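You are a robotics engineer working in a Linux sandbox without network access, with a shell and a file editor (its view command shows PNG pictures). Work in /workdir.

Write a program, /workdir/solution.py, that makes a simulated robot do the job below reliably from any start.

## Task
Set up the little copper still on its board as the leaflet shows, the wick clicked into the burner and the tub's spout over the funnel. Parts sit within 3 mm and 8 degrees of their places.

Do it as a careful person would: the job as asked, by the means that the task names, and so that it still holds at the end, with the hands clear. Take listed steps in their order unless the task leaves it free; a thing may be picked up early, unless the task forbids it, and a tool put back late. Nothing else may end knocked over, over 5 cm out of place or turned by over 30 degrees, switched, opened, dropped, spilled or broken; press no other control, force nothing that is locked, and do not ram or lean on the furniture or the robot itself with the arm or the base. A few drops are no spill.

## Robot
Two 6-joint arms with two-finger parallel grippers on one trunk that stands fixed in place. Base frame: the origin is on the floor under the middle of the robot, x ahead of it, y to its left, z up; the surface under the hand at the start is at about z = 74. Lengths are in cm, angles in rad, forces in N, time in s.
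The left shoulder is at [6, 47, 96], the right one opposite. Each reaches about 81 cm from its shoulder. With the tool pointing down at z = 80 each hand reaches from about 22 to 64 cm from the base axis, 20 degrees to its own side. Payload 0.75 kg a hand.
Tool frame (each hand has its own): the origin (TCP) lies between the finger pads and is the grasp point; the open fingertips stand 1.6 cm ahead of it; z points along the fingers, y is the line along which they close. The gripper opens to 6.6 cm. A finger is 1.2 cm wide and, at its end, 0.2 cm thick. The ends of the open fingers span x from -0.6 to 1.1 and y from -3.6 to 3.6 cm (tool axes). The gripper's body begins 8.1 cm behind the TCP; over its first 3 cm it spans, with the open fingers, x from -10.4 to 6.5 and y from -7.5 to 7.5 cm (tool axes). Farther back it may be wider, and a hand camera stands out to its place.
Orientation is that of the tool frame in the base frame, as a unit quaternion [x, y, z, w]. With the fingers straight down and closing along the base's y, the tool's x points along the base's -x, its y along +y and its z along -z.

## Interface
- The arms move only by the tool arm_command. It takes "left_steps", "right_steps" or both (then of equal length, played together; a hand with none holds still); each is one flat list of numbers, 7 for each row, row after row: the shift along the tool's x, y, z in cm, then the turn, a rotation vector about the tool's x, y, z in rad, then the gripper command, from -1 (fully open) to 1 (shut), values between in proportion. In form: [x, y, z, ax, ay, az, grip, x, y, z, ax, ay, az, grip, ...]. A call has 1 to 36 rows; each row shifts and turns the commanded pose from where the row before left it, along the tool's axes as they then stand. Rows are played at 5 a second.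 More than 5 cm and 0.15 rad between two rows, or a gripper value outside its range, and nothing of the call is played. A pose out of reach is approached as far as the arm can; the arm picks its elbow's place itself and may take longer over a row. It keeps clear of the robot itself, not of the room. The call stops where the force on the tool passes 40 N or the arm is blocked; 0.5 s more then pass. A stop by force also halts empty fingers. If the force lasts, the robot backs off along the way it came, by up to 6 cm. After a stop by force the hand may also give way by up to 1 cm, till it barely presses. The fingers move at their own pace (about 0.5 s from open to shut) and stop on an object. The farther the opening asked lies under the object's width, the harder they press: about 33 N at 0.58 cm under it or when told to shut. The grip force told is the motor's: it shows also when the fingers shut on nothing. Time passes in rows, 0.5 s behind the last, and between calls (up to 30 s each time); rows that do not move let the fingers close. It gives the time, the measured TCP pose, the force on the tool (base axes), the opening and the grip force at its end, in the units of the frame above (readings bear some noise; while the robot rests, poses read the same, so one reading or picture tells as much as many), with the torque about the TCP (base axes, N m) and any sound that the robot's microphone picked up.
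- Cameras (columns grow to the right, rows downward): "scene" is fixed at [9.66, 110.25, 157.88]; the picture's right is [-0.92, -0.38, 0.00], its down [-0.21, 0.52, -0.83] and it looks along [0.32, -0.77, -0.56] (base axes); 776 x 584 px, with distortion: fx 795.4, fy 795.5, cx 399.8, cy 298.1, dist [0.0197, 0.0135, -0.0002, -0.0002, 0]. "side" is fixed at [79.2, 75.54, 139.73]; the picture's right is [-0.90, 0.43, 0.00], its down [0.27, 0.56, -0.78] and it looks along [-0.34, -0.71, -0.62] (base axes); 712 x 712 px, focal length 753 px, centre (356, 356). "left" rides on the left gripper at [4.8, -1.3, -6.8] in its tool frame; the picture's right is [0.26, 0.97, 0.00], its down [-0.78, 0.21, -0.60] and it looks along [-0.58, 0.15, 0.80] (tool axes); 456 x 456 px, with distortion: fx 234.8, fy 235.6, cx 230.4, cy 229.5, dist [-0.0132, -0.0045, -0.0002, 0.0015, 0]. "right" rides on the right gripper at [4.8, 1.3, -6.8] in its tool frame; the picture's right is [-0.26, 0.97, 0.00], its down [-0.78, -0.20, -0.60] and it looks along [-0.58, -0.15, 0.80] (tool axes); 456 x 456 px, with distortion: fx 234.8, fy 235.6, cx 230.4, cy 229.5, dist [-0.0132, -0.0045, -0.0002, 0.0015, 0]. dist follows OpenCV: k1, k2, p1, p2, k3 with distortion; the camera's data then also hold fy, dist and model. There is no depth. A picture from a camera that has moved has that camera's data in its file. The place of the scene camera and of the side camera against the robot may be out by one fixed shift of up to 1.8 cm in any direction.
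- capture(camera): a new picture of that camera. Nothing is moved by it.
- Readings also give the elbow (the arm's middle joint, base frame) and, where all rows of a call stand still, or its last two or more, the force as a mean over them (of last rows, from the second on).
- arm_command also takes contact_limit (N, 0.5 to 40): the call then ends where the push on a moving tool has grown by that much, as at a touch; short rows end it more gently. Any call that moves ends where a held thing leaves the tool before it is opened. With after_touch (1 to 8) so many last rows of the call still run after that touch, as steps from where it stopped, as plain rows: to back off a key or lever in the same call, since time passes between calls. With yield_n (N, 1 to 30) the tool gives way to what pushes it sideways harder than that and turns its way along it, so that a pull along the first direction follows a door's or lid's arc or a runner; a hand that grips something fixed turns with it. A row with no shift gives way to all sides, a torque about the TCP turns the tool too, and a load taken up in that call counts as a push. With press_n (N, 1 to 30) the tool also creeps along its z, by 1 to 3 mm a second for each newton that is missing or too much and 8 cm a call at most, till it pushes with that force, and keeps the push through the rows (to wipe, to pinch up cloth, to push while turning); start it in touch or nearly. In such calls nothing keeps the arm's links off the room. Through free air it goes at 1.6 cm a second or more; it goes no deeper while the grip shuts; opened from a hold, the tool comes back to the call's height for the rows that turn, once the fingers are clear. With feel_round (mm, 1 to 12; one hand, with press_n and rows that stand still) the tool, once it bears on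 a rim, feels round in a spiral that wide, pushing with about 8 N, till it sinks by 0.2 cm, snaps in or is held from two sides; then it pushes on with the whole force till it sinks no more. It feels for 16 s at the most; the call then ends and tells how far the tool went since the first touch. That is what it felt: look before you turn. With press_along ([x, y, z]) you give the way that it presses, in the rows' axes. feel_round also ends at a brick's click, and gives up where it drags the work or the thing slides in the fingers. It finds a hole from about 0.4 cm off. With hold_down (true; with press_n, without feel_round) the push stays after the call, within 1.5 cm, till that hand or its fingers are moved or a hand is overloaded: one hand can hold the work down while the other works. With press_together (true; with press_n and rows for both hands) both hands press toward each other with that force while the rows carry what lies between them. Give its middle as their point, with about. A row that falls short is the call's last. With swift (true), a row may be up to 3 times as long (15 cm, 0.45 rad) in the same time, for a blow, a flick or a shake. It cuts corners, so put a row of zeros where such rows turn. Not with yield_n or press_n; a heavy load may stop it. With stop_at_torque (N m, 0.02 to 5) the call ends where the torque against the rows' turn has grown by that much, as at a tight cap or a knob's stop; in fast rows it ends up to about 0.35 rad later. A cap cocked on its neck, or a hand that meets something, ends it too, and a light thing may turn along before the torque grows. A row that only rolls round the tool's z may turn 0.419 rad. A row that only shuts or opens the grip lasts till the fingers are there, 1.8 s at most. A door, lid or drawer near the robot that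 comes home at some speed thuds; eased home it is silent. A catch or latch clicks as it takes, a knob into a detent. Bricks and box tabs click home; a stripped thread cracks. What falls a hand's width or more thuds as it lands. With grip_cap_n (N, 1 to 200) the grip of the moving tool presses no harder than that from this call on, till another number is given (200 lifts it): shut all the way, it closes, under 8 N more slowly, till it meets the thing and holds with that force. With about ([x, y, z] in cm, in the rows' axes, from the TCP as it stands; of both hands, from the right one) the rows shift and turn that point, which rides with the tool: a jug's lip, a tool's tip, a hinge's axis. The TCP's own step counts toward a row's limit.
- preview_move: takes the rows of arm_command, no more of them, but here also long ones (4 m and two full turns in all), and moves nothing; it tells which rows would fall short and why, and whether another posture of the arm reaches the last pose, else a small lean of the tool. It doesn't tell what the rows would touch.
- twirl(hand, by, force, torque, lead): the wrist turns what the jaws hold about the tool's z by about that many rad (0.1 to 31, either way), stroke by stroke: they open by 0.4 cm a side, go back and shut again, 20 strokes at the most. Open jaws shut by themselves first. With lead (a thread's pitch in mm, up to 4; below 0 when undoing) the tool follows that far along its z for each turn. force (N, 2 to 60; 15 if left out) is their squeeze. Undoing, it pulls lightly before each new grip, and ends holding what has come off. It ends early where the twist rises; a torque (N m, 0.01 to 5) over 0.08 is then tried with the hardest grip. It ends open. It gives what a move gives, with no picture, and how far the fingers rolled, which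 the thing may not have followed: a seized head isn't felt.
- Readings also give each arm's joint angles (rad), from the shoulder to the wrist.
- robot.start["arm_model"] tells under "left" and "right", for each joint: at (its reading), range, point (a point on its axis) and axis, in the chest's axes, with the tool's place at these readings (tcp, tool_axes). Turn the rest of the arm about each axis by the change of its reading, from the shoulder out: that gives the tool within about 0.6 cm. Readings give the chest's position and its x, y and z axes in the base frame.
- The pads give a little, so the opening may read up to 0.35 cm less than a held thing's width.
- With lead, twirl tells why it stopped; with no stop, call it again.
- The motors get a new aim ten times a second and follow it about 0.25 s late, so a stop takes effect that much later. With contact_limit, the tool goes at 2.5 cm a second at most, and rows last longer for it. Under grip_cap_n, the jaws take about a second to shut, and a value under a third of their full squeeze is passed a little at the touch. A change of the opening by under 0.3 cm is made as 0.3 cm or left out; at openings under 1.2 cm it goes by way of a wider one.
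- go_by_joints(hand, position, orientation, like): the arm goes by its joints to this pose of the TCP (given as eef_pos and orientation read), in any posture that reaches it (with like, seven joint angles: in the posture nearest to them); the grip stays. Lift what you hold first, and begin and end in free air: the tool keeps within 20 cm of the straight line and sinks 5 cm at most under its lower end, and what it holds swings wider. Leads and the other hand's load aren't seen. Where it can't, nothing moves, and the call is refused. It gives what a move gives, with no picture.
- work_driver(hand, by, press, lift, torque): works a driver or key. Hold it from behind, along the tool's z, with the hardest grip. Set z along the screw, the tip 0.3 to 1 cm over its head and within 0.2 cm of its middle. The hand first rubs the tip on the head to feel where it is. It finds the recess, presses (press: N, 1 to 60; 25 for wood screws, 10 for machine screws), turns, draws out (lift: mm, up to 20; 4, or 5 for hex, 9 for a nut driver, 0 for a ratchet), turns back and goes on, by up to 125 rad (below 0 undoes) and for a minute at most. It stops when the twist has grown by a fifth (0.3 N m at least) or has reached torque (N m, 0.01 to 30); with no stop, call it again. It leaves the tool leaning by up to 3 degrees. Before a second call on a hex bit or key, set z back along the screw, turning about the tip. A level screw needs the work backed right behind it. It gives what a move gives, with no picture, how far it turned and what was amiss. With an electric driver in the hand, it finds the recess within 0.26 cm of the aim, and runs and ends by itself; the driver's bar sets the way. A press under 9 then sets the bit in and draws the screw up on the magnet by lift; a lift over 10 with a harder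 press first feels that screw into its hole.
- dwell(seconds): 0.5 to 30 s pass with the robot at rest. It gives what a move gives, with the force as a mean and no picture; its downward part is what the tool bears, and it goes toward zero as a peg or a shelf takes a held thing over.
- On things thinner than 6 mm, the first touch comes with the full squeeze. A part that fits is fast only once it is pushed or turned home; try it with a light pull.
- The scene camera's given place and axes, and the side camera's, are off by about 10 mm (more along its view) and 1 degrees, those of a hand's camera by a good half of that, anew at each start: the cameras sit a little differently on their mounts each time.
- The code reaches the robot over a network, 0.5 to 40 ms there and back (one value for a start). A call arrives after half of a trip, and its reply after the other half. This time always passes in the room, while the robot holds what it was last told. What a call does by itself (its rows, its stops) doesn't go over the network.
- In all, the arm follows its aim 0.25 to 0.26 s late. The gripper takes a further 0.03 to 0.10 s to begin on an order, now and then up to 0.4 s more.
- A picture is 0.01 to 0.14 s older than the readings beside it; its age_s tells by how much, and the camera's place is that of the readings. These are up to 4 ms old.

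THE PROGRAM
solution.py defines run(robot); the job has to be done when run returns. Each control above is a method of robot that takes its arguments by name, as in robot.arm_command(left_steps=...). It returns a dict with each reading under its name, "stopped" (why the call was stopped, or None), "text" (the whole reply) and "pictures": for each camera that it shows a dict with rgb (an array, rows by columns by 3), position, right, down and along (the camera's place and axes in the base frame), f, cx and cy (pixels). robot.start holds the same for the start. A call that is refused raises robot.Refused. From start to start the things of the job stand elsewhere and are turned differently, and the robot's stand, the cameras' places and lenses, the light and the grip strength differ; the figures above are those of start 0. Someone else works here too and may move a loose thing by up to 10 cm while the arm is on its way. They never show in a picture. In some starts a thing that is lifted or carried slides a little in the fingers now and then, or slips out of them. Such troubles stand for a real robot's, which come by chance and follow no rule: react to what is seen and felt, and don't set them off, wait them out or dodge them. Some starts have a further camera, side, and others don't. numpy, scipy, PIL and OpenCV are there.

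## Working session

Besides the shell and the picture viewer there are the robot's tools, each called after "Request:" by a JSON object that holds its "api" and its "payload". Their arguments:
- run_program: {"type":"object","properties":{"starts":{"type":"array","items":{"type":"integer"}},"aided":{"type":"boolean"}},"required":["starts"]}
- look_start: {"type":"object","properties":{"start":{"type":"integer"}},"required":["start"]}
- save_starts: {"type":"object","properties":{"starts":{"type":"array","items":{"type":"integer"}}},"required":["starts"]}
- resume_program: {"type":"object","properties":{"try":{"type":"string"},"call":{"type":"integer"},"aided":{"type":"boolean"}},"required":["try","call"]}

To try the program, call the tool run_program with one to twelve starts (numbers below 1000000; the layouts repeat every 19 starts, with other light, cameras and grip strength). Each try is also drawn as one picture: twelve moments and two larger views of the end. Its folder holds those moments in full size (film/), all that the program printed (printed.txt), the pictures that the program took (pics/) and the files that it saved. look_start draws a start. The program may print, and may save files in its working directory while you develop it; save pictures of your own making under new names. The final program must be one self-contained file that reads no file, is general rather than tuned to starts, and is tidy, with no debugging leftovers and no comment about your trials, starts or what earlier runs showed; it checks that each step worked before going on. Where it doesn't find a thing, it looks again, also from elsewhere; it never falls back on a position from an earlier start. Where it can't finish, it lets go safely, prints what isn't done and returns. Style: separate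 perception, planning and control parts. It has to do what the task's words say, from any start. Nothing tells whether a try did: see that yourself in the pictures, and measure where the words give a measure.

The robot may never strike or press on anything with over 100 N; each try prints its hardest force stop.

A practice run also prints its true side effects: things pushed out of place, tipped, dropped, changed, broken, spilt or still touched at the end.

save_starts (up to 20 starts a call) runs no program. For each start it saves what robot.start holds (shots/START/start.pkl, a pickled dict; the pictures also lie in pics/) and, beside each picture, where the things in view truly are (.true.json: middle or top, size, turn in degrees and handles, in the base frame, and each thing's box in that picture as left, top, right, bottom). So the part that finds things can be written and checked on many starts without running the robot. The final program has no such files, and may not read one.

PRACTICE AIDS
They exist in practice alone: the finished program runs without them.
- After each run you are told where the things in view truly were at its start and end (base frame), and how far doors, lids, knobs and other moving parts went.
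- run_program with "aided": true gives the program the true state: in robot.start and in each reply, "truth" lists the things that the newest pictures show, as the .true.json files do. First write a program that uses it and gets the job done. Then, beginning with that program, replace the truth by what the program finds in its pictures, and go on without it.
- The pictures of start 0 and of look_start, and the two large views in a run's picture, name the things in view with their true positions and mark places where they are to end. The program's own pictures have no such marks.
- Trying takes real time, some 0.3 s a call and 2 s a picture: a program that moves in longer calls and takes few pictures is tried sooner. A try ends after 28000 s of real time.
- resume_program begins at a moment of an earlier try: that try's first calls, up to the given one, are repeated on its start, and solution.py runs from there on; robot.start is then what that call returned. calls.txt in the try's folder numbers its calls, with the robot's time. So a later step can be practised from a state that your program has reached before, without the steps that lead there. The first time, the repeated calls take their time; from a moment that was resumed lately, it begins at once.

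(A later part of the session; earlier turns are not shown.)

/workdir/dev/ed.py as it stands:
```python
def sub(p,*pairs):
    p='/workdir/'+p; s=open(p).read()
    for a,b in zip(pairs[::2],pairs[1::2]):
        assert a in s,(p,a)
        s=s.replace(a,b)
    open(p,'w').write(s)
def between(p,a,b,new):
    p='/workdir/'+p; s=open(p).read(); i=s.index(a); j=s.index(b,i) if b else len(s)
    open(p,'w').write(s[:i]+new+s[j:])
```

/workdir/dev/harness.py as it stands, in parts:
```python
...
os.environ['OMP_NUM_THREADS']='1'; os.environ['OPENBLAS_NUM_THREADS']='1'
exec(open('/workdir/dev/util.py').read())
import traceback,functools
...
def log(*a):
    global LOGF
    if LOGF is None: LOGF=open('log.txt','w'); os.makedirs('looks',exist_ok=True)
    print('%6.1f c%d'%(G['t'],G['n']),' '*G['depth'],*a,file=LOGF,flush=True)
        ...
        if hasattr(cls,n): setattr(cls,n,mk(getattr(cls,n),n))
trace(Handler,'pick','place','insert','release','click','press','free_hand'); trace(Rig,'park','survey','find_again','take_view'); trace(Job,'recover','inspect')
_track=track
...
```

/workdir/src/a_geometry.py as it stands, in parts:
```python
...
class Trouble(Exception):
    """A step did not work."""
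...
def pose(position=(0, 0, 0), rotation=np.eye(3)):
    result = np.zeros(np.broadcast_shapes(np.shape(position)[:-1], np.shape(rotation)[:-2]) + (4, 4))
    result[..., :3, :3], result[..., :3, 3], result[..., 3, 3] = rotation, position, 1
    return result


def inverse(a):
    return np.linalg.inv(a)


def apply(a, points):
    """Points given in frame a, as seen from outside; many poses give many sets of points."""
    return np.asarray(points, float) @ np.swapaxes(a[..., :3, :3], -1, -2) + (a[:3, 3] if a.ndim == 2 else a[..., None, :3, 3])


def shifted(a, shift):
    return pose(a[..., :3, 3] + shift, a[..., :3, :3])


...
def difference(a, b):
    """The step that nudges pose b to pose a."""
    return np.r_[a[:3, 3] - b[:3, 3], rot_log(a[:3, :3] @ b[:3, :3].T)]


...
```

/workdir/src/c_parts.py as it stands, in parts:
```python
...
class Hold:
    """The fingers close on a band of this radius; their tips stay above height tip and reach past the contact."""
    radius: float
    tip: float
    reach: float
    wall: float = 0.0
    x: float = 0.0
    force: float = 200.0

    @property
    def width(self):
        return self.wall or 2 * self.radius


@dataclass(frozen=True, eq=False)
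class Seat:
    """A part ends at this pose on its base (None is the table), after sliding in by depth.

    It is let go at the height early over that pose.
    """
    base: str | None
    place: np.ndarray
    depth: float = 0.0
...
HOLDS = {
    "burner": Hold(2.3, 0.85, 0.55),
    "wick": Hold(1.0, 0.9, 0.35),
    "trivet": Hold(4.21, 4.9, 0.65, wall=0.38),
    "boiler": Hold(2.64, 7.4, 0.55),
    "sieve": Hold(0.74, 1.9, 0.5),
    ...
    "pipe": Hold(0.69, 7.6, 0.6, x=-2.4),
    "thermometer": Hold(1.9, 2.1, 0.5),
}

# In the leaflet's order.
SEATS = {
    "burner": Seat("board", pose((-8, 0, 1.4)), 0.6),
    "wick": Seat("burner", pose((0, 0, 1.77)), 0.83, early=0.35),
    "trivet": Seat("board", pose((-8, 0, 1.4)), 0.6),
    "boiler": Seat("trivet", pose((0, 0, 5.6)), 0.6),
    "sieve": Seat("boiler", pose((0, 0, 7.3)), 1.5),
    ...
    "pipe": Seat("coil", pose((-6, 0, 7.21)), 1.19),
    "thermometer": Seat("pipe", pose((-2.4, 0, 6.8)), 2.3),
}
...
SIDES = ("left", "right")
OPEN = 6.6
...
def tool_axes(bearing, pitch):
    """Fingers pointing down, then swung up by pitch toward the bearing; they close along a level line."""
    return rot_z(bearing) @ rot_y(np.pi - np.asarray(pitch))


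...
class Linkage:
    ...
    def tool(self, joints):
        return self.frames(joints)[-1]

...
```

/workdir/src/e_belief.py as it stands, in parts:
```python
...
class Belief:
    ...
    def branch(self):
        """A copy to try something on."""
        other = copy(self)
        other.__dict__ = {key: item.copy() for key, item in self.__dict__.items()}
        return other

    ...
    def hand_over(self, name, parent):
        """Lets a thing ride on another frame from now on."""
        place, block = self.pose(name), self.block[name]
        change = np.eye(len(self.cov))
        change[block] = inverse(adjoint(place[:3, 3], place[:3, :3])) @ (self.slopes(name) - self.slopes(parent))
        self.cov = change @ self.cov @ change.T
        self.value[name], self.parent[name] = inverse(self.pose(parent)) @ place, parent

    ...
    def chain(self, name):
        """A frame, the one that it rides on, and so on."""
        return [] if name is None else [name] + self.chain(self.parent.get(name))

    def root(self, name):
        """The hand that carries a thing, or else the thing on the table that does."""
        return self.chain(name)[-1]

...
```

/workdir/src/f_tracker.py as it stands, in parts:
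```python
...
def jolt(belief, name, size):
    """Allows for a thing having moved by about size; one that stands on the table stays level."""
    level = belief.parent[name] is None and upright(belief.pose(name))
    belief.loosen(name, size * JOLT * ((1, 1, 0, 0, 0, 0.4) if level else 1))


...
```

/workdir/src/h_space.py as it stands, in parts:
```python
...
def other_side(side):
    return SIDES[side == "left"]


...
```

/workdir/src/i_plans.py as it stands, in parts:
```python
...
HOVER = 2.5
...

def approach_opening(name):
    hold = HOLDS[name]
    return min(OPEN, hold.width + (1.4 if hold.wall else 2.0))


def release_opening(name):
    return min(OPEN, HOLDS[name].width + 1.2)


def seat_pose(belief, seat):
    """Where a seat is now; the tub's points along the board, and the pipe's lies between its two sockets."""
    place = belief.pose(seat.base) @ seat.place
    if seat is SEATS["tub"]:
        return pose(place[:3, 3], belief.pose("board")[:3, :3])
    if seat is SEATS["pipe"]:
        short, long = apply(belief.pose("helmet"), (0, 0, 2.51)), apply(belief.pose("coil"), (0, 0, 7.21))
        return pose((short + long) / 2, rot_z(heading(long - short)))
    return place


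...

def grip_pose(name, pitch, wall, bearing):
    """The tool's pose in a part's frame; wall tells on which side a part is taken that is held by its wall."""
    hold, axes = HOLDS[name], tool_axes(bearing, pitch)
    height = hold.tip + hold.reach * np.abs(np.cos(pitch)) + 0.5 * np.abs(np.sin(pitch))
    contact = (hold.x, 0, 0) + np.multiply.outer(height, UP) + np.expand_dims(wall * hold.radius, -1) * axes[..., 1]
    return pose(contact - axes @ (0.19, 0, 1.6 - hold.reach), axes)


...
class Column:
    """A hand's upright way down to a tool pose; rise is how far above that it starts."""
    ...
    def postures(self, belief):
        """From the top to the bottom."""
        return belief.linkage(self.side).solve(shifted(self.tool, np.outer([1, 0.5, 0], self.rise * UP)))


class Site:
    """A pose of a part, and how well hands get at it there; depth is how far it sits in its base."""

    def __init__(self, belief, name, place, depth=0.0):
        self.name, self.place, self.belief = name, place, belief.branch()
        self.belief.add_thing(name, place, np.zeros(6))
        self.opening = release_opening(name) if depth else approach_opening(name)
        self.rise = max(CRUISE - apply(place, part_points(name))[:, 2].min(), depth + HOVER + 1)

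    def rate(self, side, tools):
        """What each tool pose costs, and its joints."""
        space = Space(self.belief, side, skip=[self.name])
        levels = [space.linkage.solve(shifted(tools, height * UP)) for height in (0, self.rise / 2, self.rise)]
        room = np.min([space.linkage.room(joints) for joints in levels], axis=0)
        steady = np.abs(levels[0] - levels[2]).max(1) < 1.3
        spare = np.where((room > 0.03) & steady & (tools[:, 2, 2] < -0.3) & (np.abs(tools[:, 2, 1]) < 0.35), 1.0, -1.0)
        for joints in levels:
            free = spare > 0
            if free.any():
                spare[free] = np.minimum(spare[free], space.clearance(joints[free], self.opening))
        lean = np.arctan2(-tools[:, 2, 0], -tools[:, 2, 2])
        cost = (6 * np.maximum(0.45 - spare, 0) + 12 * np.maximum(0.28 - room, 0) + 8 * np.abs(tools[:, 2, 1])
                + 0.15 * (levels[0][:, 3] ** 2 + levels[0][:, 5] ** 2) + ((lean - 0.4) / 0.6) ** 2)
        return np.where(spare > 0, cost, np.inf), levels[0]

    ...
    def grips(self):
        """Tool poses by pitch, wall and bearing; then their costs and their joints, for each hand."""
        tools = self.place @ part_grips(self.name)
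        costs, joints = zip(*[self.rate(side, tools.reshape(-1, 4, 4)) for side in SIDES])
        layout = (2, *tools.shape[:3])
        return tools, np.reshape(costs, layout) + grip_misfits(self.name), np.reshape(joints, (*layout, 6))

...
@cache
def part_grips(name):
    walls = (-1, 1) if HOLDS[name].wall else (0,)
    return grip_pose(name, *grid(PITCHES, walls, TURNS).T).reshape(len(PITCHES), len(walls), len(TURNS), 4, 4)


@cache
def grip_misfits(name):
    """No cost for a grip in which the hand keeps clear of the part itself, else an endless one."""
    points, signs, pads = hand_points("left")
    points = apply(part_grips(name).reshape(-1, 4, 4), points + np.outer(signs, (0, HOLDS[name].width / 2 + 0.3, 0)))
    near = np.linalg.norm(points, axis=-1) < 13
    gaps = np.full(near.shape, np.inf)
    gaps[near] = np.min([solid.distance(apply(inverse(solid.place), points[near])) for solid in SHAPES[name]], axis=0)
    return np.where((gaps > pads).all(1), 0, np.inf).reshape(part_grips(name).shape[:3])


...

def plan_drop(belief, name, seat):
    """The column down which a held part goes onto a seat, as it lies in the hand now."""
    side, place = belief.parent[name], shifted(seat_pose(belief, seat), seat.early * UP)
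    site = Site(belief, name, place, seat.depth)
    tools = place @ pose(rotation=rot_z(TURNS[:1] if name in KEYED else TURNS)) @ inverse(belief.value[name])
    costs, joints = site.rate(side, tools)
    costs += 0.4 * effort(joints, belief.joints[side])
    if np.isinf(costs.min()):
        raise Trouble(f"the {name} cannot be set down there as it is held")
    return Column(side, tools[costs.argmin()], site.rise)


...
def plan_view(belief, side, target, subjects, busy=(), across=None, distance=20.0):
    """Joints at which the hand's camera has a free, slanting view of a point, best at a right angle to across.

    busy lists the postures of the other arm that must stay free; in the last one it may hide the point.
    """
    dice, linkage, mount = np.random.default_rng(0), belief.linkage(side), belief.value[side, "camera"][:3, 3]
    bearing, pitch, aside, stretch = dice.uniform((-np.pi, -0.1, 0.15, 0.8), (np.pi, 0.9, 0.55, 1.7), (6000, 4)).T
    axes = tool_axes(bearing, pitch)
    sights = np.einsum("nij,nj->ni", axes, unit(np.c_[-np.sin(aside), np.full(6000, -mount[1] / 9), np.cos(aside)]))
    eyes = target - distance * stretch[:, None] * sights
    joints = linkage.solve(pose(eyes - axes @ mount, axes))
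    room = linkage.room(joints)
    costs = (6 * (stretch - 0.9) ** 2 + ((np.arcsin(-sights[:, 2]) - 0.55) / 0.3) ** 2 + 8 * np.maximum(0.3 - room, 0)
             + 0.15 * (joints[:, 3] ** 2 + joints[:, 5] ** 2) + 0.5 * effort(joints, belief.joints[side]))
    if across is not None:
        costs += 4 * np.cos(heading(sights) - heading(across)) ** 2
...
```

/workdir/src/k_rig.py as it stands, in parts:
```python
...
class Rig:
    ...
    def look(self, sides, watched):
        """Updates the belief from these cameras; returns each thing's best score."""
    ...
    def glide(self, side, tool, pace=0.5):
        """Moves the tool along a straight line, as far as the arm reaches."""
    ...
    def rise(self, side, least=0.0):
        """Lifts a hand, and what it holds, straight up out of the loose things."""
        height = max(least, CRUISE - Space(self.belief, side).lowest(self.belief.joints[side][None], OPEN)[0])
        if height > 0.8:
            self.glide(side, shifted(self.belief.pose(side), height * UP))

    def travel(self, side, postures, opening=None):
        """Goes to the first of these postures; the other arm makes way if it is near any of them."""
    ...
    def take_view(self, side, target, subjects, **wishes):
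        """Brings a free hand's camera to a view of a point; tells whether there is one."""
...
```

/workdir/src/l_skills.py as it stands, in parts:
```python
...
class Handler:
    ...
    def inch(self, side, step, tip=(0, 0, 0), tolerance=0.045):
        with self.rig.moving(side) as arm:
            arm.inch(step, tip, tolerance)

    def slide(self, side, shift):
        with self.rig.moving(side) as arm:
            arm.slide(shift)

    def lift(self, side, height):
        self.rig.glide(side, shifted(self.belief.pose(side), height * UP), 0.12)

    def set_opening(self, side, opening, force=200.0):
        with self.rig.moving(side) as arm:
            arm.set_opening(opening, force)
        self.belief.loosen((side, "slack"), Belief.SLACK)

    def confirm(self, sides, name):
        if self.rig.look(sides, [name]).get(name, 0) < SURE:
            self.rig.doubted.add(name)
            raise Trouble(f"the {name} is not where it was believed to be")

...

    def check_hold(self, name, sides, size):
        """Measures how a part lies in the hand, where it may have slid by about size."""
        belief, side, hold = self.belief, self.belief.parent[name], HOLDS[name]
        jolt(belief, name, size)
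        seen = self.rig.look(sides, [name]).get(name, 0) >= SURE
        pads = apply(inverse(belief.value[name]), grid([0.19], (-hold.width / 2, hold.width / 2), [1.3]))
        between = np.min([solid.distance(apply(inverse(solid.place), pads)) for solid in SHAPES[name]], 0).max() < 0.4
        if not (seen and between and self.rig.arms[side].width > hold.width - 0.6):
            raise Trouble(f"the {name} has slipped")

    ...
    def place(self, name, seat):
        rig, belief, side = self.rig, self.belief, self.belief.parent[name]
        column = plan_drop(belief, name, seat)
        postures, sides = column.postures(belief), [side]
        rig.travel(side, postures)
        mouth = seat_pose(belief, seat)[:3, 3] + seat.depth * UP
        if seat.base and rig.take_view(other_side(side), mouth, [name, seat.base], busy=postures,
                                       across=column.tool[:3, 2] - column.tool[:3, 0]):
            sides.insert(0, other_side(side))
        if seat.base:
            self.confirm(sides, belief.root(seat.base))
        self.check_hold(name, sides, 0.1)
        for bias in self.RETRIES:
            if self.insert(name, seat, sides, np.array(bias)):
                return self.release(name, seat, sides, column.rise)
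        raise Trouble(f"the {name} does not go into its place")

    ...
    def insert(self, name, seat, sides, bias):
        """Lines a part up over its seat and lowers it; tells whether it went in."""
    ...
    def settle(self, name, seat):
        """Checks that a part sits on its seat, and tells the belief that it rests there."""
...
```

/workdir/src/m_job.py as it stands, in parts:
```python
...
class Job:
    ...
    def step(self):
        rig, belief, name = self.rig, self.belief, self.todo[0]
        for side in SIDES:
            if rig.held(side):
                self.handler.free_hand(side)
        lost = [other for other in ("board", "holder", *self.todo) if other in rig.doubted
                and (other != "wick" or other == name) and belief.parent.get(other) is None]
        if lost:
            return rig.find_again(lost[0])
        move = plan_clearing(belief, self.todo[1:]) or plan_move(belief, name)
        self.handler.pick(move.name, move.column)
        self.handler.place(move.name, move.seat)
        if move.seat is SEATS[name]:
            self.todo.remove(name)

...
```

View /workdir/runs/024_start8/film.png

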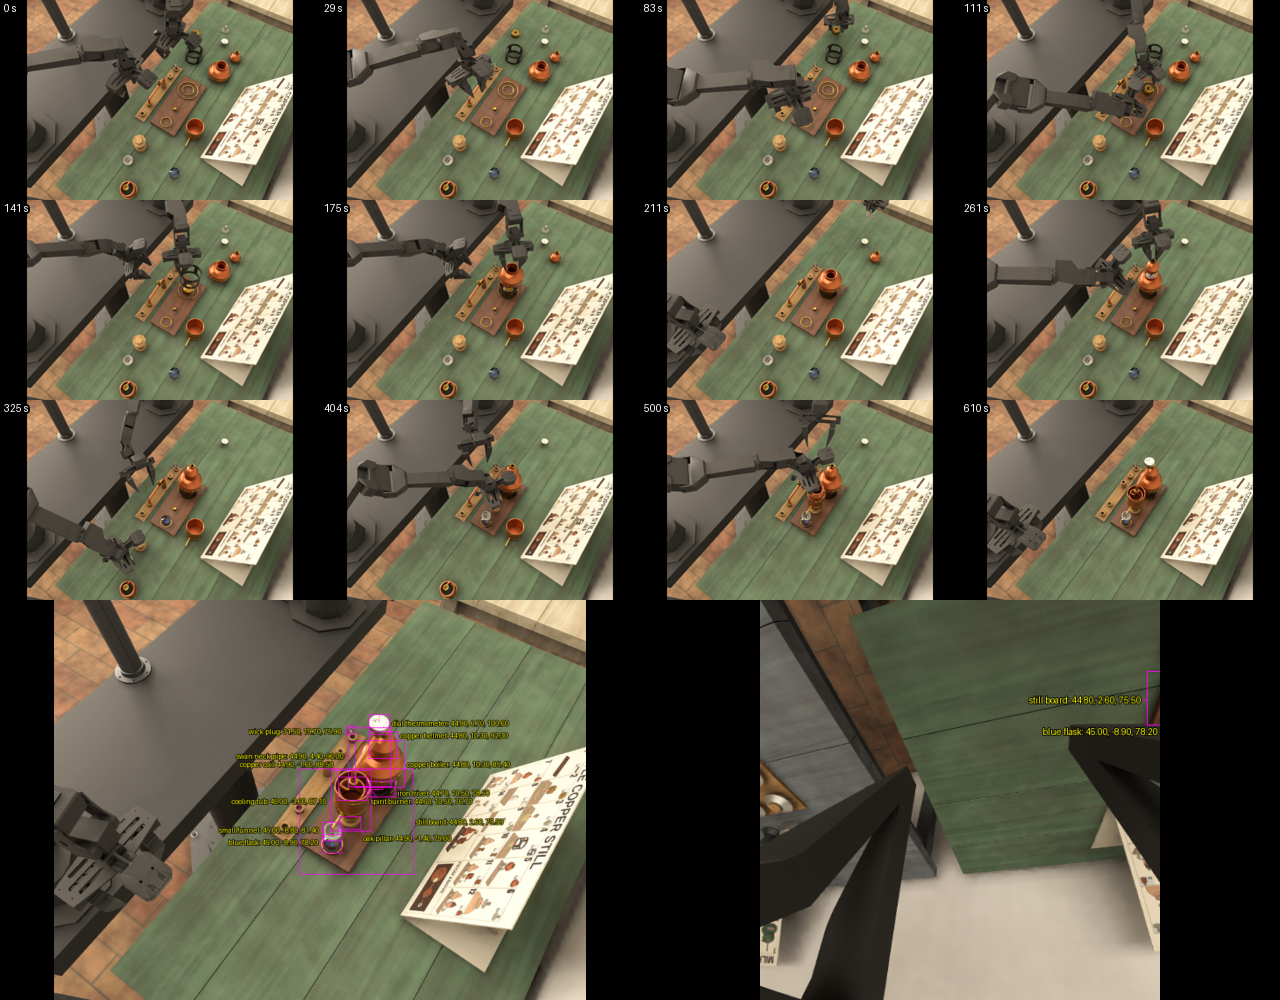

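```bash
cd /workdir; for s in 8 14; do grep -E "lower|settle|TROUBLE|REPLY|opening 0|END" runs/024_start$s/log.txt | cut -c1-150 | sed 's/doubt [0-9.]*//; s/^ *//; s/  */ /g' | sed -n '10,100p'; echo; done
```

```text
202.1 c154 opening 0.00 -> 1.34
227.1 c177 lower h1.00 lack [ 0.01 -0.02 0.14] tilt [-0.1 -0.2 -0. ] true [0.1 0. 0.2] F [ 2. -2. 3.]
228.7 c180 lower h-0.15 lack [-0.05 0.04 -0.11] tilt [-0.1 -0.1 -0. ] true [ 0. 0.1 -0.15] F [ 2. -2. 6.]
234.7 c187 settle sieve [-0.03 0.04 0.01 -0.14 -0.4 -0. ]
244.0 c196 opening 0.00 -> 1.82
274.9 c227 lower h0.30 lack [ 0.01 0.01 -0.24] tilt [-1. 0.2 -0. ] true [ 0. 0.1 -0.1] F [ 1. -2. 4.]
276.5 c230 lower h-0.15 lack [-0.03 0.06 -0.33] tilt [-0.6 0.6 -0. ] true [ 0. 0.1 -0.15] F [ 2. -2. 8.]
283.5 c237 settle helmet [-0.02 0.02 -0.11 0.3 0.47 0. ]
295.7 c249 opening 0.00 -> 3.91
313.9 c270 lower h-0.15 lack [-0. -0.01 -0.34] tilt [-0. -0.3 0. ] true [ 0. 0. -0.15] F [ 0. -1. 6.]
320.7 c277 settle flask [-0.01 -0.05 -0.13 -0.35 0.25 -0. ]
329.7 c286 opening 0.00 -> 3.70
354.1 c317 lower h0.50 lack [ 0.03 -0.05 -0.22] tilt [-0.1 -0.1 0. ] true [ 0. -0.1 -0.2] F [1. 1. 4.]
355.9 c320 lower h-0.15 lack [ 0.04 -0.07 -0.07] tilt [-0.1 -0.1 0. ] true [ 0. -0.1 -0.05] F [-1. -2. 5.]
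361.9 c327 settle funnel [ 0.05 -0.06 0.1 0.79 -0.26 -0.02]
374.1 c339 opening 0.00 -> 5.06
412.7 c376 lower h1.10 lack [-0.01 -0.08 -0.3 ] tilt [0.9 0.1 0. ] true [-0.03 -0.1 -0.1 ] F [1. 0. 5.]
415.0 c379 lower h-0.15 lack [ 0.01 -0.01 -0.35] tilt [ 1.7 -0.5 -0. ] true [-0.03 -0.1 -0.15] F [ 1. 0. 13.]
422.2 c386 settle pillar [ 0.01 0.01 -0.14 -0.04 0.31 0. ]
430.4 c395 opening 0.00 -> 0.31
454.8 c419 lower h-0.15 lack [ 0.04 -0.03 -0.24] tilt [-0. 0.2 -0.6] true [-0.03 0.1 -0.15] F [2. 3. 6.]
462.0 c426 settle tub [-0.01 -0.01 -0.08 -0.07 0.03 -0.42]
474.6 c437 opening 0.00 -> 1.85
498.1 c464 lower h6.18 lack [0.04 0.01 0.16] tilt [0.4 0.3 0. ] true [ 0.03 -0.1 0.3 ] F [6. 6. 1.]
500.2 c467 lower h4.68 lack [ 0.03 -0.01 -0.04] tilt [ 0.3 0.5 -0. ] true [ 0.13 -0.1 0. ] F [5. 6. 2.]
502.4 c470 lower h3.18 lack [ 0.02 0.01 -0.24] tilt [ 0.5 1.3 -0. ] true [ 0.13 -0. -0.2 ] F [5. 4. 2.]
504.7 c473 lower h1.68 lack [ 0.05 -0.01 -0.52] tilt [0.2 1.5 0. ] true [ 0.13 -0. -0.5 ] F [3. 2. 2.]
506.5 c476 lower h1.68 lack [ 0.05 -0.03 -0.21] tilt [-0.2 1.3 0. ] true [ 0.13 -0. -0.1 ] F [1. 0. 2.]
509.0 c479 lower h-0.15 lack [-0. -0.2 -0.44] tilt [-1.2 1.6 0. ] true [ 0.23 -0. -0.33] F [ 2. -0. 2.]
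516.6 c486 settle coil [-0.1 -0.36 -0.05 -2.64 1.55 -0.01]
528.8 c496 opening 0.00 -> 1.32
551.0 c522 lower h0.69 lack [-0.02 0.02 -0.01] tilt [0. 0.5 0. ] F [ 9. -9. 4.]
552.7 c525 lower h-0.15 lack [-0.06 -0.01 -0.15] tilt [-0.1 0.5 -0.3] F [ 9. -9. 7.]
558.4 c532 settle pipe [-0.05 -0.01 0. -0.08 0.32 -0.33]
570.3 c541 opening 0.00 -> 3.65
591.1 c565 lower h1.80 lack [0.01 0.06 0.04] tilt [-1. -0.2 -0. ] true [0.06 0.1 0.1 ] F [ 6. -6. 5.]
593.4 c568 lower h0.30 lack [-0.02 0.05 -0.3 ] tilt [-0.5 0.7 0. ] true [-0.04 0.1 -0.3 ] F [ 7. -8. 8.]
595.2 c571 lower h-0.15 lack [-0.04 0.08 -0.73] tilt [0. 1.6 0. ] true [ 0.06 -0. -0.75] F [ 6. -8. 11.]
597.1 c574 lower h-0.15 lack [-0.05 0.09 -0.74] tilt [0.4 1.9 0. ] true [ 0.06 -0. -0.75] F [ 6. -6. 15.]
602.8 c581 settle thermometer [-0. 0.07 -0.6 0.1 0.55 0. ]
609.8 c583 END real 786 cpu 142

202.4 c164 opening 0.00 -> 1.34
224.6 c186 lower h1.00 lack [ 0.06 0.01 -0.02] tilt [-0.5 0.2 -0. ] true [0.1 0. 0. ] F [1. 0. 3.]
226.3 c189 lower h-0.15 lack [ 0. 0.09 -0.16] tilt [-0.7 0.2 -0. ] true [ 0. 0.1 -0.15] F [1. 0. 7.]
233.2 c196 settle sieve [-0. 0.11 0.01 -0.13 -0.39 -0. ]
244.0 c206 opening 0.00 -> 1.72
262.8 c230 lower h0.30 lack [-0.03 0.09 -0.02] tilt [-0.7 0.1 -0. ] true [0. 0.1 0.1] F [ 2. -0. 4.]
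264.3 c233 lower h-0.15 lack [-0.04 0.08 -0.21] tilt [-0.4 0.3 -0. ] true [ 0. 0.2 -0.15] F [ 2. -1. 8.]
272.0 c240 settle helmet [ 0.01 0.03 -0.02 0.22 0.23 0. ]
283.7 c250 opening 0.00 -> 3.86
304.1 c274 lower h-0.15 lack [ 0.03 0.02 -0.24] tilt [0.4 0.3 0. ] true [ 0.1 0. -0.15] F [-1. -1. 5.]
311.4 c281 settle flask [ 0.05 0.01 -0.1 0.16 0.25 0. ]
331.8 c299 opening 0.00 -> 3.61
352.4 c323 lower h0.50 lack [ 0. -0.08 0.03] tilt [-0.2 0.6 0. ] true [ 0. -0.1 0.1] F [4. 3. 3.]
353.9 c326 lower h-0.15 lack [-0.03 -0.1 -0.11] tilt [-0.4 0.6 -0. ] true [ 0. -0.1 -0.05] F [1. 0. 5.]
360.2 c333 settle funnel [ 0. -0.08 0.08 0.14 0.04 0. ]
369.7 c342 opening 0.00 -> 5.00
397.1 c370 lower h1.10 lack [-0. -0.03 -0.25] tilt [0.8 0.5 0. ] true [ 0. -0.1 -0.1] F [4. 4. 5.]
399.2 c373 lower h-0.15 lack [ 0.04 0.02 -0.3 ] tilt [1.2 0.3 0. ] true [ 0. -0.1 -0.15] F [ 2. -0. 5.]
406.9 c380 settle pillar [ 0.02 0. -0.12 -0.03 0.4 0. ]
417.7 c392 opening 0.00 -> 0.34
442.2 c423 lower h-0.15 lack [-0.03 -0.06 -0.47] tilt [-0.4 0.5 -1.6] true [-0.03 -0.1 -0.35] F [4. 4. 2.]
449.3 c430 settle tub [ 0.01 -0.07 -0.05 -0.09 0.12 -0.99]
462.3 c440 opening 0.00 -> 1.84
491.3 c473 lower h6.18 lack [ 0.02 -0.05 -0.1 ] tilt [-0.1 1.3 -0. ] true [ 0.13 -0.2 0. ] F [ 8. 10. 1.]
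493.4 c476 lower h4.68 lack [ 0.02 -0.04 -0.24] tilt [ 0.3 1. -0. ] true [ 0.13 -0.2 -0.2 ] F [7. 9. 1.]
495.6 c479 lower h3.18 lack [-0.04 -0.18 -0.76] tilt [ 0.2 1.7 -0. ] true [ 0.13 -0.2 -0.7 ] F [5. 5. 2.]
497.3 c482 lower h3.18 lack [0.09 0.01 0.33] tilt [ 0.4 2.2 -0. ] true [ 0.23 -0. 0.3 ] F [6. 6. 1.]
499.3 c485 lower h1.68 lack [ 0. -0.11 -0.66] tilt [-0.2 2.8 0. ] true [ 0.23 -0.1 -0.7 ] F [3. 3. 2.]
500.8 c488 lower h1.68 lack [-0.01 -0.14 -0.29] tilt [-0.6 2.8 -0. ] true [ 0.23 -0.1 -0.3 ] F [2. 2. 3.]
503.2 c491 lower h-0.15 lack [ 0.04 -0.05 -0.12] tilt [-0.7 2.4 -0. ] true [ 0.23 -0. -0.13] F [1. 3. 3.]
511.5 c498 settle coil [-0.03 -0.15 0.02 -0.89 1.3 -0. ]
525.7 c509 opening 0.00 -> 1.31
547.4 c534 lower h0.69 lack [ 0.01 0.03 -0.05] tilt [-0.2 -0.1 -0.2] F [ 8. -5. 4.]
549.1 c537 lower h-0.15 lack [ 0. 0.04 -0.14] tilt [-0.2 0.1 -0.2] F [ 7. -4. 5.]
555.3 c544 settle pipe [-0.05 0.02 0.01 -0.2 0.72 0.12]
566.0 c553 opening 0.00 -> 3.62
592.5 c579 lower h1.80 lack [0.05 0.04 0.28] tilt [-0.2 -1.1 -0. ] true [0.04 0.1 0.4 ] F [11. -9. 4.]
594.4 c582 lower h0.30 lack [ 0.02 0.04 -0.34] tilt [ 0.2 -0.4 -0. ] true [ 0.04 -0. -0.2 ] F [10. -8. 4.]
596.2 c585 lower h-0.15 lack [-0.01 0.05 -0.77] tilt [0.7 0.5 0. ] true [ 0.04 -0. -0.75] F [10. -7. 9.]
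597.9 c588 lower h-0.15 lack [-0.03 0.08 -0.77] tilt [1.4 1.3 0. ] true [ 0.04 -0. -0.75] F [ 8. -5. 12.]
604.5 c595 settle thermometer [-0.02 0.05 -0.63 0.73 1.33 0.01]
611.5 c597 END real 805 cpu 150
```

```bash
cd /workdir; grep -n -E "TROUBLE|REPLY" runs/024_start7/log.txt | cut -c1-160; grep -B7 -A12 -m1 "REPLY" runs/024_start7/log.txt | cut -c1-150; tail -42 runs/024_start7/log.txt | cut -c1-150 | head -24; sed -n '14,26p' runs/024_start1/log.txt | cut -c1-250
```

```text
166: 237.5 c202   REPLY arm_command stopped in row 10 (left hand): the held thing left the tool; the commanded pose is now the measured one []
167: 238.2 c203   TROUBLE in pick the left arm stopped: stopped in row 10 (left hand): the held thing left the tool; the commanded pose is now the measured one
182: 264.6 c215   TROUBLE in pick the helmet is not where it was believed to be
503: 662.1 c622   TROUBLE in place the board is not where it was believed to be
543: 725.8 c671   TROUBLE in place the board is not where it was believed to be
587: 796.6 c719   TROUBLE in place the board is not where it was believed to be
 225.8 c189   L87 l helmet=91 moved [-0. -0.  0.] |  w3.85
 227.5 c191   L88 l helmet=85 moved [-0.   -0.01  0.  ] |  w3.85
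 228.7 c193   L89 l helmet=86 moved [-0.   -0.01  0.  ] |  w3.85
 231.2 c196   L90 l helmet=86 moved [-0.01 -0.01  0.  ] |  w3.85
 232.5 c198   L91 l helmet=86 moved [-0.   -0.01  0.  ] |  w3.85
 233.4 c200   L92 l helmet=87 moved [-0. -0.  0.] |  w3.85
 234.5 c201   opening 0.00 -> 1.71
 237.5 c202   REPLY arm_command stopped in row 10 (left hand): the held thing left the tool; the commanded pose is now the measured one []
 238.2 c203   TROUBLE in pick the left arm stopped: stopped in row 10 (left hand): the held thing left the tool; the commanded pose is now the measure
 238.2 c203  STATE 203 ['helmet']
 238.2 c203  free_hand left
 238.2 c204   L93 l helmet=86 inhand [1.06 0.1  2.29] |  w0.00
 239.5 c205   opening 3.08 -> 3.11
 240.7 c206  find_again helmet
 240.7 c206   park right
 244.6 c207   take_view left [52.14 50.1  74.  ] ['helmet']
 246.4 c209   park right
 246.4 c209   take_view left [52.14 50.1  74.  ] ['helmet']
 252.2 c211   found ['helmet'] 2 {'helmet': (1.18, [52.2, 50.1, 74.0], 0, -146)} 6.1s
 252.2 c211  STATE 211 ['helmet']
 731.6 c675    insert thermometer seat(None [50. 26. 74.]) ['left'] [0 0 0]
 733.1 c677     L310 l thermometer=93 inhand [-0.  0.  0.] |  w3.64
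 733.1 c677     steer h2.50 lack [-0.06  0.15 -0.05] tilt [-0.1 -0.   0. ] doubt 0.22  F [ 1. -1.  3.]
 734.1 c679     L311 l thermometer=93 inhand [ 0.  0. -0.] |  w3.64
 734.1 c679     steer h1.30 lack [-0.04  0.16 -0.04] tilt [-0.1 -0.   0. ] doubt 0.22  F [ 2. -3.  2.]
 736.4 c682     L312 l thermometer=90 inhand [-0. -0.  0.] |  w3.64
 736.4 c682     steer h0.60 lack [0.06 0.08 0.13] tilt [-0.1  0.   0. ] doubt 0.22  F [ 2. -1.  3.]
 737.5 c684     L313 l thermometer=89 inhand [ 0.   -0.   -0.01] |  w3.64
 737.5 c684     lower h-0.15 lack [ 0.07  0.12 -0.21] tilt [-0.1  0.2  0. ] doubt 0.24  F [-2.  1.  6.]
 737.5 c684    release thermometer seat(None [50. 26. 74.]) ['left'] 10.50
 738.6 c685     opening 5.00 -> 4.93
 738.6 c686     L314 l thermometer=89 moved [-0.06 -0.04  0.01] |  w4.93
 741.2 c688     L315 l thermometer=88 moved [ 0.03  0.01 -0.  ] |  w4.93
 742.7 c689     settle thermometer [ 0.11  0.16 -0.07 -0.29  0.47  0.  ]
 742.7 c689  find_again board
 742.7 c689   park right
 747.1 c690   take_view left [50.62  0.2  74.  ] ['board']
 751.2 c692   park right
 751.2 c692   take_view left [50.62  0.2  74.  ] ['board']
 753.2 c695   found ['board'] 2 {} 3.8s
 753.2 c695   park right
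 753.2 c695   take_view left [50.62  0.2  74.  ] ['board']
 758.6 c697   park right
 758.6 c697   take_view left [50.62  0.2  74.  ] ['board']
  35.5 c24  found ('flask',) 10 {'flask': (1.11, [33.1, -38.7, 74.0], 0, 79)} 1.5s
  35.5 c24  found ('thermometer', 'sieve', 'funnel') 10 {'thermometer': (1.01, [60.9, -0.9, 74.0], 0, 0), 'sieve': (1.11, [62.1, 31.5, 74.0], 0, -172), 'funnel': (1.13, [40.5, -34.4, 74.0], 0, -38)} 9.7s
  35.5 c24  found ('wick',) 10 {'wick': (0.92, [38.8, 33.2, 74.4], 80, -16)} 7.1s
  35.5 c24  STATE 24 ['burner']
  35.5 c24  pick thermometer col(right [60.45 -1.33 77.73] lean44 b39 rise10.5)
  69.7 c26   L1 r thermometer=-1 moved [ 0.03  0.01 -0.  ] | sie93 w5.75
  69.7 c26   TROUBLE in pick the thermometer is not where it was believed to be
  69.7 c26  STATE 26 ['burner']
  69.7 c26  find_again thermometer
  69.7 c26   park left
  69.7 c26   take_view right [60.97 -0.92 74.  ] ['thermometer']
  71.0 c28   park left
  71.0 c28   take_view right [60.97 -0.92 74.  ] ['thermometer']
```

```bash
cd /workdir; cat > /tmp/p.py <<'EOF'
import sys; sys.path.insert(0,'/workdir/dev')
from ed import *
sub('src/c_parts.py','Seat("pipe", pose((-2.4, 0, 6.8)), 2.3)','Seat("pipe", pose((-2.4, 0, 7.4)), 1.7)',
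'''    force: float = 200.0

    @property
    def width(self):
        return self.wall or 2 * self.radius
''','''    force: float = 200.0
    lean: float = 0.4

    @property
    def width(self):
        return self.wall or 2 * self.radius

    @property
    def approach_opening(self):
        return min(OPEN, self.width + (1.4 if self.wall else 2.0))

    @property
    def release_opening(self):
        return min(OPEN, self.width + 1.2)
''','''    "thermometer": Hold(1.9, 2.1, 0.5),
}
''','''    "thermometer": Hold(1.9, 2.1, 0.5),
}
WICK_BY_ITS_TOP = Hold(0.36, 1.87, 0.4, lean=-0.5)
''')
between('src/i_plans.py','def approach_opening','def seat_pose','')
sub('src/i_plans.py','def grip_pose(name, pitch, wall, bearing):','def grip_pose(hold, pitch, wall, bearing):',
'hold, axes = HOLDS[name], tool_axes(bearing, pitch)','axes = tool_axes(bearing, pitch)',
'''def __init__(self, belief, name, place, depth=0.0):
        self.name, self.place, self.belief = name, place, belief.branch()''','''def __init__(self, belief, name, place, depth=0.0, hold=None):
        self.name, self.place, self.belief, self.hold = name, place, belief.branch(), hold or HOLDS[name]''',
'release_opening(name) if depth else approach_opening(name)','self.hold.release_opening if depth else self.hold.approach_opening',
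'((lean - 0.4) / 0.6) ** 2','((lean - self.hold.lean) / 0.6) ** 2',
'self.place @ part_grips(self.name)','self.place @ part_grips(self.hold)','grip_misfits(self.name)','grip_misfits(self.name, self.hold)',
'''def part_grips(name):
    walls = (-1, 1) if HOLDS[name].wall else (0,)
    return grip_pose(name,''','''def part_grips(hold):
    walls = (-1, 1) if hold.wall else (0,)
    return grip_pose(hold,''','def grip_misfits(name):','def grip_misfits(name, hold):',
'apply(part_grips(name).reshape(-1, 4, 4), points + np.outer(signs, (0, HOLDS[name].width / 2','apply(part_grips(hold).reshape(-1, 4, 4), points + np.outer(signs, (0, hold.width / 2',
'reshape(part_grips(name).shape[:3])','reshape(part_grips(hold).shape[:3])',
'def plan_drop(','''def plan_press(belief):
    """The column down which a hand comes to the top of the wick, as upright as it can."""
    site = Site(belief, "wick", belief.pose("wick"), hold=WICK_BY_ITS_TOP)
    tools, costs, _ = site.grips
    if np.isinf(costs.min()):
        raise Trouble("no hand can press the wick")
    side, *grip = np.unravel_index(costs.argmin(), costs.shape)
    return Column(SIDES[side], tools[tuple(grip)], site.rise)


def plan_drop(''')
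between('src/l_skills.py','    def confirm(','    def check_hold','''    def confirm(self, sides, name, must_show=True):
        """Looks whether a thing, or what it rests on, is where it is believed to be."""
        scores = self.rig.look(sides, [name, self.belief.root(name)])
        shown = [scores[link] for link in self.belief.chain(name) if link in scores]
        if max(shown, default=not must_show) < SURE:
            self.rig.doubted.add(self.belief.root(name))
            raise Trouble(f"the {name} is not where it was believed to be")

    def grasp(self, name, column, hold):
        rig, belief, side = self.rig, self.belief, column.side
        planned = belief.pose(name)

        def grip():
            return belief.pose(name) @ inverse(planned) @ column.tool

        rig.travel(side, column.postures(belief), hold.approach_opening)
        for height in ((column.rise + HOVER) / 2, HOVER):
            self.confirm([side], name, must_show=False)
            if np.linalg.norm(belief.pose(name)[:3, 3] - planned[:3, 3]) > 1.5:
                raise Trouble(f"the {name} has moved")
            rig.glide(side, shifted(grip(), height * UP))
        self.confirm([side], name)
        for attempt in range(3):
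            step = difference(shifted(grip(), (1.2 - 0.2 * attempt) * UP), belief.pose(side))
            if attempt == 0 or np.linalg.norm(step[:2]) > 0.1:
                self.inch(side, step * np.repeat([1, attempt == 0], 3), tolerance=0.08)
                self.confirm([side], name)
        for _ in range(3):
            height = belief.pose(side)[2, 3] - grip()[2, 3]
            if height > 0.08:
                self.slide(side, -height * UP)
                rig.look([side], [name])
        self.set_opening(side, 0, hold.force)
        if not -0.45 < rig.arms[side].width - hold.width < 0.3:
            self.set_opening(side, hold.approach_opening)
            rig.doubted.add(name)
            raise Trouble(f"the fingers did not close on the {name} as they should")

    def pick(self, name, column):
        self.grasp(name, column, HOLDS[name])
        self.belief.hand_over(name, column.side)
        jolt(self.belief, name, 0.1)
        self.lift(column.side, HOVER)
        self.check_hold(name, [column.side], 0.1)
        self.rig.rise(column.side, column.rise - HOVER)

    def press_wick(self):
        """Holds the wick by its top and pushes it down, harder and harder, until it clicks."""
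        rig, column = self.rig, plan_press(self.belief)
        side, arm, sides = column.side, self.rig.arms[column.side], [column.side]
        if rig.take_view(other_side(side), self.belief.pose("wick")[:3, 3] + UP, ["wick", "burner"],
                         busy=column.postures(self.belief), across=column.tool[:3, 2] - column.tool[:3, 0]):
            sides.insert(0, other_side(side))
        self.grasp("wick", column, WICK_BY_ITS_TOP)
        pushed, clicked = 0.0, False
        while not clicked and pushed < 7 and np.linalg.norm(arm.reply[side + "_contact_force"]) < 33:
            self.slide(side, -0.5 * UP)
            pushed, clicked = pushed + 0.5, "click" in arm.reply["text"]
            log('push',pushed,arm.reply[side+'_contact_force'],arm.reply[side+'_eef_pos'],arm.reply[side+'_orientation'],G['truth'].get('wick',np.eye(4))[:3,3])
            if clicked: log(arm.reply['text'],list(arm.reply))
        self.slide(side, pushed * UP)
        jolt(self.belief, "wick", 0.3)
        self.set_opening(side, WICK_BY_ITS_TOP.release_opening)
        self.lift(side, HOVER)
        self.confirm(sides, "wick")
        rig.rise(side)
        self.settle("wick", SEATS["wick"])
        if not clicked:
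            raise Trouble("the wick has not clicked")

''')
sub('src/l_skills.py','release_opening(name)','HOLDS[name].release_opening','self.confirm(sides, belief.root(seat.base))','self.confirm(sides, seat.base)')
sub('src/m_job.py','''        move = plan_clearing''','''        if name == "wick" and belief.parent[name] == "burner":
            self.handler.press_wick()
            return self.todo.remove(name)
        move = plan_clearing''','if move.seat is SEATS[name]:','if move.seat is SEATS[name] and name != "wick":')
sub('dev/harness.py',"'click','press',","'press_wick',")
EOF
python /tmp/p.py; grep -n "_opening(" src/*.py | grep -v set_open; cat > solution.py <<'EOF'
exec(open('/workdir/dev/harness.py').read())
@guarded
def run(robot):
    job=Job(robot); job.todo=job.todo[:2]; job.PATIENCE=4; Handler.HIGH=.3; Handler.RETRIES=Handler.RETRIES[:2]
    job.run()
EOF
python -c "exec(open('/workdir/dev/harness.py').read())"
```

```text
src/c_parts.py:88:    def approach_opening(self):
src/c_parts.py:92:    def release_opening(self):
```

Request:
{"api": "run_program", "payload": {"starts": [0,2,4,1], "aided": true}}

```text
start 0: the program ran to its end; ended at 137 s after 86 calls; force stops 0; side effects: none; picture: runs/025_start0/film.png
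truly, at the start (base frame, cm): still board middle [53.0, 5.0, 75.5], turned -90.0 degrees; spirit burner middle [42.5, 47.9, 75.3], turned 29.0 degrees; iron trivet middle [45.8, 27.8, 77.1], turned -105.0 degrees; copper boiler middle [61.6, 29.0, 78.4], turned -88.0 degrees; mash sieve middle [66.6, 11.0, 75.6], turned -98.0 degrees; copper helmet middle [51.6, 43.9, 77.3], turned -105.0 degrees; oak pillar middle [64.6, -38.1, 78.3], turned 83.0 degrees; cooling tub middle [61.6, -27.6, 77.9], turned -1.0 degrees; copper coil middle [65.1, -7.6, 78.2], turned 12.0 degrees; swan neck pipe middle [35.2, -1.8, 79.5], turned -88.0 degrees; dial thermometer middle [39.6, 15.7, 75.7], turned 118.0 degrees; blue flask middle [62.5, -17.8, 76.8], turned 169.0 degrees; small funnel middle [44.1, -20.7, 75.5], turned 142.0 degrees; wick plug middle [34.2, 31.1, 75.0], turned 54.0 degrees; pipe holder middle [35.1, 1.2, 76.5], turned -88.0 degrees
truly, at the end (base frame, cm): still board middle [52.9, 4.9, 75.5], turned -90.0 degrees; spirit burner middle [53.0, 13.0, 76.7], turned -74.0 degrees; iron trivet middle [45.8, 27.8, 77.1], turned -105.0 degrees; copper boiler middle [61.6, 29.0, 78.4], turned -88.0 degrees; mash sieve middle [66.6, 11.0, 75.6], turned -98.0 degrees; copper helmet middle [51.6, 43.9, 77.3], turned -105.0 degrees; oak pillar middle [64.6, -38.1, 78.3], turned 83.0 degrees; cooling tub middle [61.6, -27.6, 77.9], turned -1.0 degrees; copper coil middle [65.1, -7.6, 78.2], turned 12.0 degrees; swan neck pipe middle [35.2, -1.8, 79.5], turned -88.0 degrees; dial thermometer middle [39.6, 15.7, 75.7], turned 118.0 degrees; blue flask middle [62.5, -17.8, 76.8], turned 169.0 degrees; small funnel middle [44.1, -20.7, 75.5], turned 142.0 degrees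; wick plug middle [34.2, 31.1, 75.0], turned 54.0 degrees
Trying again: no hand can bring the wick to its place
Trying again: no hand can bring the wick to its place
Trying again: no hand can bring the wick to its place
Trying again: no hand can bring the wick to its place

start 2: the program ran to its end; ended at 245 s after 203 calls; force stops 0; side effects: none; picture: runs/025_start2/film.png
truly, at the start (base frame, cm): still board middle [47.5, 4.9, 75.5], turned -89.0 degrees; spirit burner middle [53.6, 25.4, 75.3], turned -166.0 degrees; iron trivet middle [41.8, 28.8, 77.1], turned -163.0 degrees; copper boiler middle [63.1, 39.5, 78.4], turned 45.0 degrees; mash sieve middle [39.0, 54.2, 75.6], turned -135.0 degrees; copper helmet middle [44.2, 41.7, 77.3], turned 51.0 degrees; oak pillar middle [58.7, -27.5, 78.3], turned -18.0 degrees; cooling tub middle [56.3, -17.1, 77.9], turned -168.0 degrees; copper coil middle [39.1, -40.0, 78.2], turned 157.0 degrees; swan neck pipe middle [30.8, -4.1, 79.5], turned -90.0 degrees; dial thermometer middle [59.4, 0.7, 75.7], turned 30.0 degrees; blue flask middle [34.0, -27.4, 76.8], turned -66.0 degrees; small funnel middle [37.8, -17.7, 75.5], turned -22.0 degrees; wick plug middle [57.8, 17.7, 75.0], turned 45.0 degrees; pipe holder middle [30.8, -1.1, 76.5], turned -90.0 degrees
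truly, at the end (base frame, cm): still board middle [47.5, 4.9, 75.5], turned -89.0 degrees; spirit burner middle [47.3, 12.9, 76.7], turned -172.0 degrees; iron trivet middle [41.8, 28.8, 77.1], turned -163.0 degrees; copper boiler middle [63.1, 39.5, 78.4], turned 45.0 degrees; mash sieve middle [39.0, 54.2, 75.6], turned -135.0 degrees; copper helmet middle [44.2, 41.7, 77.3], turned 51.0 degrees; oak pillar middle [58.7, -27.5, 78.3], turned -18.0 degrees; cooling tub middle [56.3, -17.1, 77.9], turned -168.0 degrees; copper coil middle [39.1, -40.0, 78.2], turned 157.0 degrees; swan neck pipe middle [30.8, -4.1, 79.5], turned -90.0 degrees; dial thermometer middle [59.4, 0.7, 75.7], turned 30.0 degrees; blue flask middle [34.0, -27.4, 76.8], turned -66.0 degrees; small funnel middle [37.8, -17.7, 75.5], turned -22.0 degrees; wick plug middle [57.8, 17.7, 75.0], turned 45.0 degrees
Trying again: the burner does not go into its place
Trying again: the wick has moved
Trying again: no hand can bring the wick to its place
Trying again: no hand can bring the wick to its place

start 4: the program ran to its end; ended at 142 s after 93 calls; force stops 0; side effects: none; picture: runs/025_start4/film.png
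truly, at the start (base frame, cm): still board middle [52.6, 3.0, 75.5], turned -97.0 degrees; spirit burner middle [43.6, 51.6, 75.3], turned -84.0 degrees; iron trivet middle [43.2, 29.3, 77.1], turned -138.0 degrees; copper boiler middle [59.9, 41.0, 78.4], turned -91.0 degrees; mash sieve middle [34.8, 45.5, 75.6], turned -82.0 degrees; copper helmet middle [54.9, 53.7, 77.3], turned -59.0 degrees; oak pillar middle [55.8, -33.7, 78.3], turned -1.0 degrees; cooling tub middle [33.1, -27.0, 77.9], turned -58.0 degrees; copper coil middle [44.8, -19.2, 78.2], turned -87.0 degrees; swan neck pipe middle [28.6, 0.3, 79.5], turned -90.0 degrees; dial thermometer middle [53.1, 31.7, 75.7], turned 8.0 degrees; blue flask middle [49.0, -37.2, 76.8], turned -2.0 degrees; small funnel middle [36.3, 14.6, 75.5], turned -117.0 degrees; wick plug middle [30.3, 30.3, 75.0], turned -38.0 degrees; pipe holder middle [28.6, 3.4, 76.5], turned -90.0 degrees
truly, at the end (base frame, cm): still board middle [52.6, 3.0, 75.5], turned -97.0 degrees; spirit burner middle [53.6, 10.8, 76.7], turned 175.0 degrees; iron trivet middle [43.2, 29.3, 77.1], turned -138.0 degrees; copper boiler middle [59.9, 41.0, 78.4], turned -91.0 degrees; mash sieve middle [34.8, 45.5, 75.6], turned -82.0 degrees; copper helmet middle [54.9, 53.7, 77.3], turned -59.0 degrees; oak pillar middle [55.8, -33.7, 78.3], turned -1.0 degrees; cooling tub middle [33.1, -27.0, 77.9], turned -58.0 degrees; copper coil middle [44.8, -19.2, 78.2], turned -87.0 degrees; swan neck pipe middle [28.6, 0.3, 79.5], turned -90.0 degrees; dial thermometer middle [53.1, 31.7, 75.7], turned 8.0 degrees; blue flask middle [49.0, -37.2, 76.8], turned -2.0 degrees; small funnel middle [36.3, 14.6, 75.5], turned -117.0 degrees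; wick plug middle [30.3, 30.3, 75.0], turned -38.0 degrees
Trying again: no hand can bring the wick to its place
Trying again: no hand can bring the wick to its place
Trying again: no hand can bring the wick to its place
Trying again: no hand can bring the wick to its place

start 1: the program ran to its end; ended at 159 s after 88 calls; force stops 0; side effects: none; picture: runs/025_start1/film.png
truly, at the start (base frame, cm): still board middle [46.5, 0.9, 75.5], turned -80.0 degrees; spirit burner middle [40.2, 40.0, 75.3], turned 130.0 degrees; iron trivet middle [38.3, 24.7, 77.1], turned -107.0 degrees; copper boiler middle [52.1, 25.5, 78.4], turned -90.0 degrees; mash sieve middle [62.1, 31.5, 75.6], turned -24.0 degrees; copper helmet middle [51.0, 38.5, 77.3], turned 92.0 degrees; oak pillar middle [42.4, -24.8, 78.3], turned 155.0 degrees; cooling tub middle [54.7, -25.8, 77.9], turned 17.0 degrees; copper coil middle [51.8, -40.8, 78.2], turned 129.0 degrees; swan neck pipe middle [31.1, -9.2, 79.5], turned -89.0 degrees; dial thermometer middle [60.7, -0.7, 75.7], turned 30.0 degrees; blue flask middle [33.5, -38.5, 76.8], turned -57.0 degrees; small funnel middle [40.8, -34.2, 75.5], turned 69.0 degrees; wick plug middle [40.0, 32.9, 75.0], turned 158.0 degrees; pipe holder middle [31.1, -6.1, 76.5], turned -89.0 degrees
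truly, at the end (base frame, cm): still board middle [46.5, 0.9, 75.5], turned -80.0 degrees; spirit burner middle [45.1, 8.8, 76.7], turned 42.0 degrees; iron trivet middle [38.3, 24.7, 77.1], turned -107.0 degrees; copper boiler middle [52.1, 25.5, 78.4], turned -90.0 degrees; mash sieve middle [62.1, 31.5, 75.6], turned -24.0 degrees; copper helmet middle [51.0, 38.5, 77.3], turned 92.0 degrees; oak pillar middle [42.4, -24.8, 78.3], turned 155.0 degrees; cooling tub middle [54.7, -25.8, 77.9], turned 17.0 degrees; copper coil middle [51.8, -40.8, 78.2], turned 129.0 degrees; swan neck pipe middle [31.1, -9.2, 79.5], turned -89.0 degrees; dial thermometer middle [60.7, -0.7, 75.7], turned 30.0 degrees; blue flask middle [33.5, -38.5, 76.8], turned -57.0 degrees; small funnel middle [40.8, -34.2, 75.5], turned 69.0 degrees; wick plug middle [40.0, 32.9, 75.0], turned 158.0 degrees; pipe holder middle [31.1, -6.1, 76.5], turned -89.0 degrees
Trying again: the wick is not where it was believed to be
Trying again: no hand can bring the wick to its place
Trying again: no hand can bring the wick to its place
Trying again: no hand can bring the wick to its place
```

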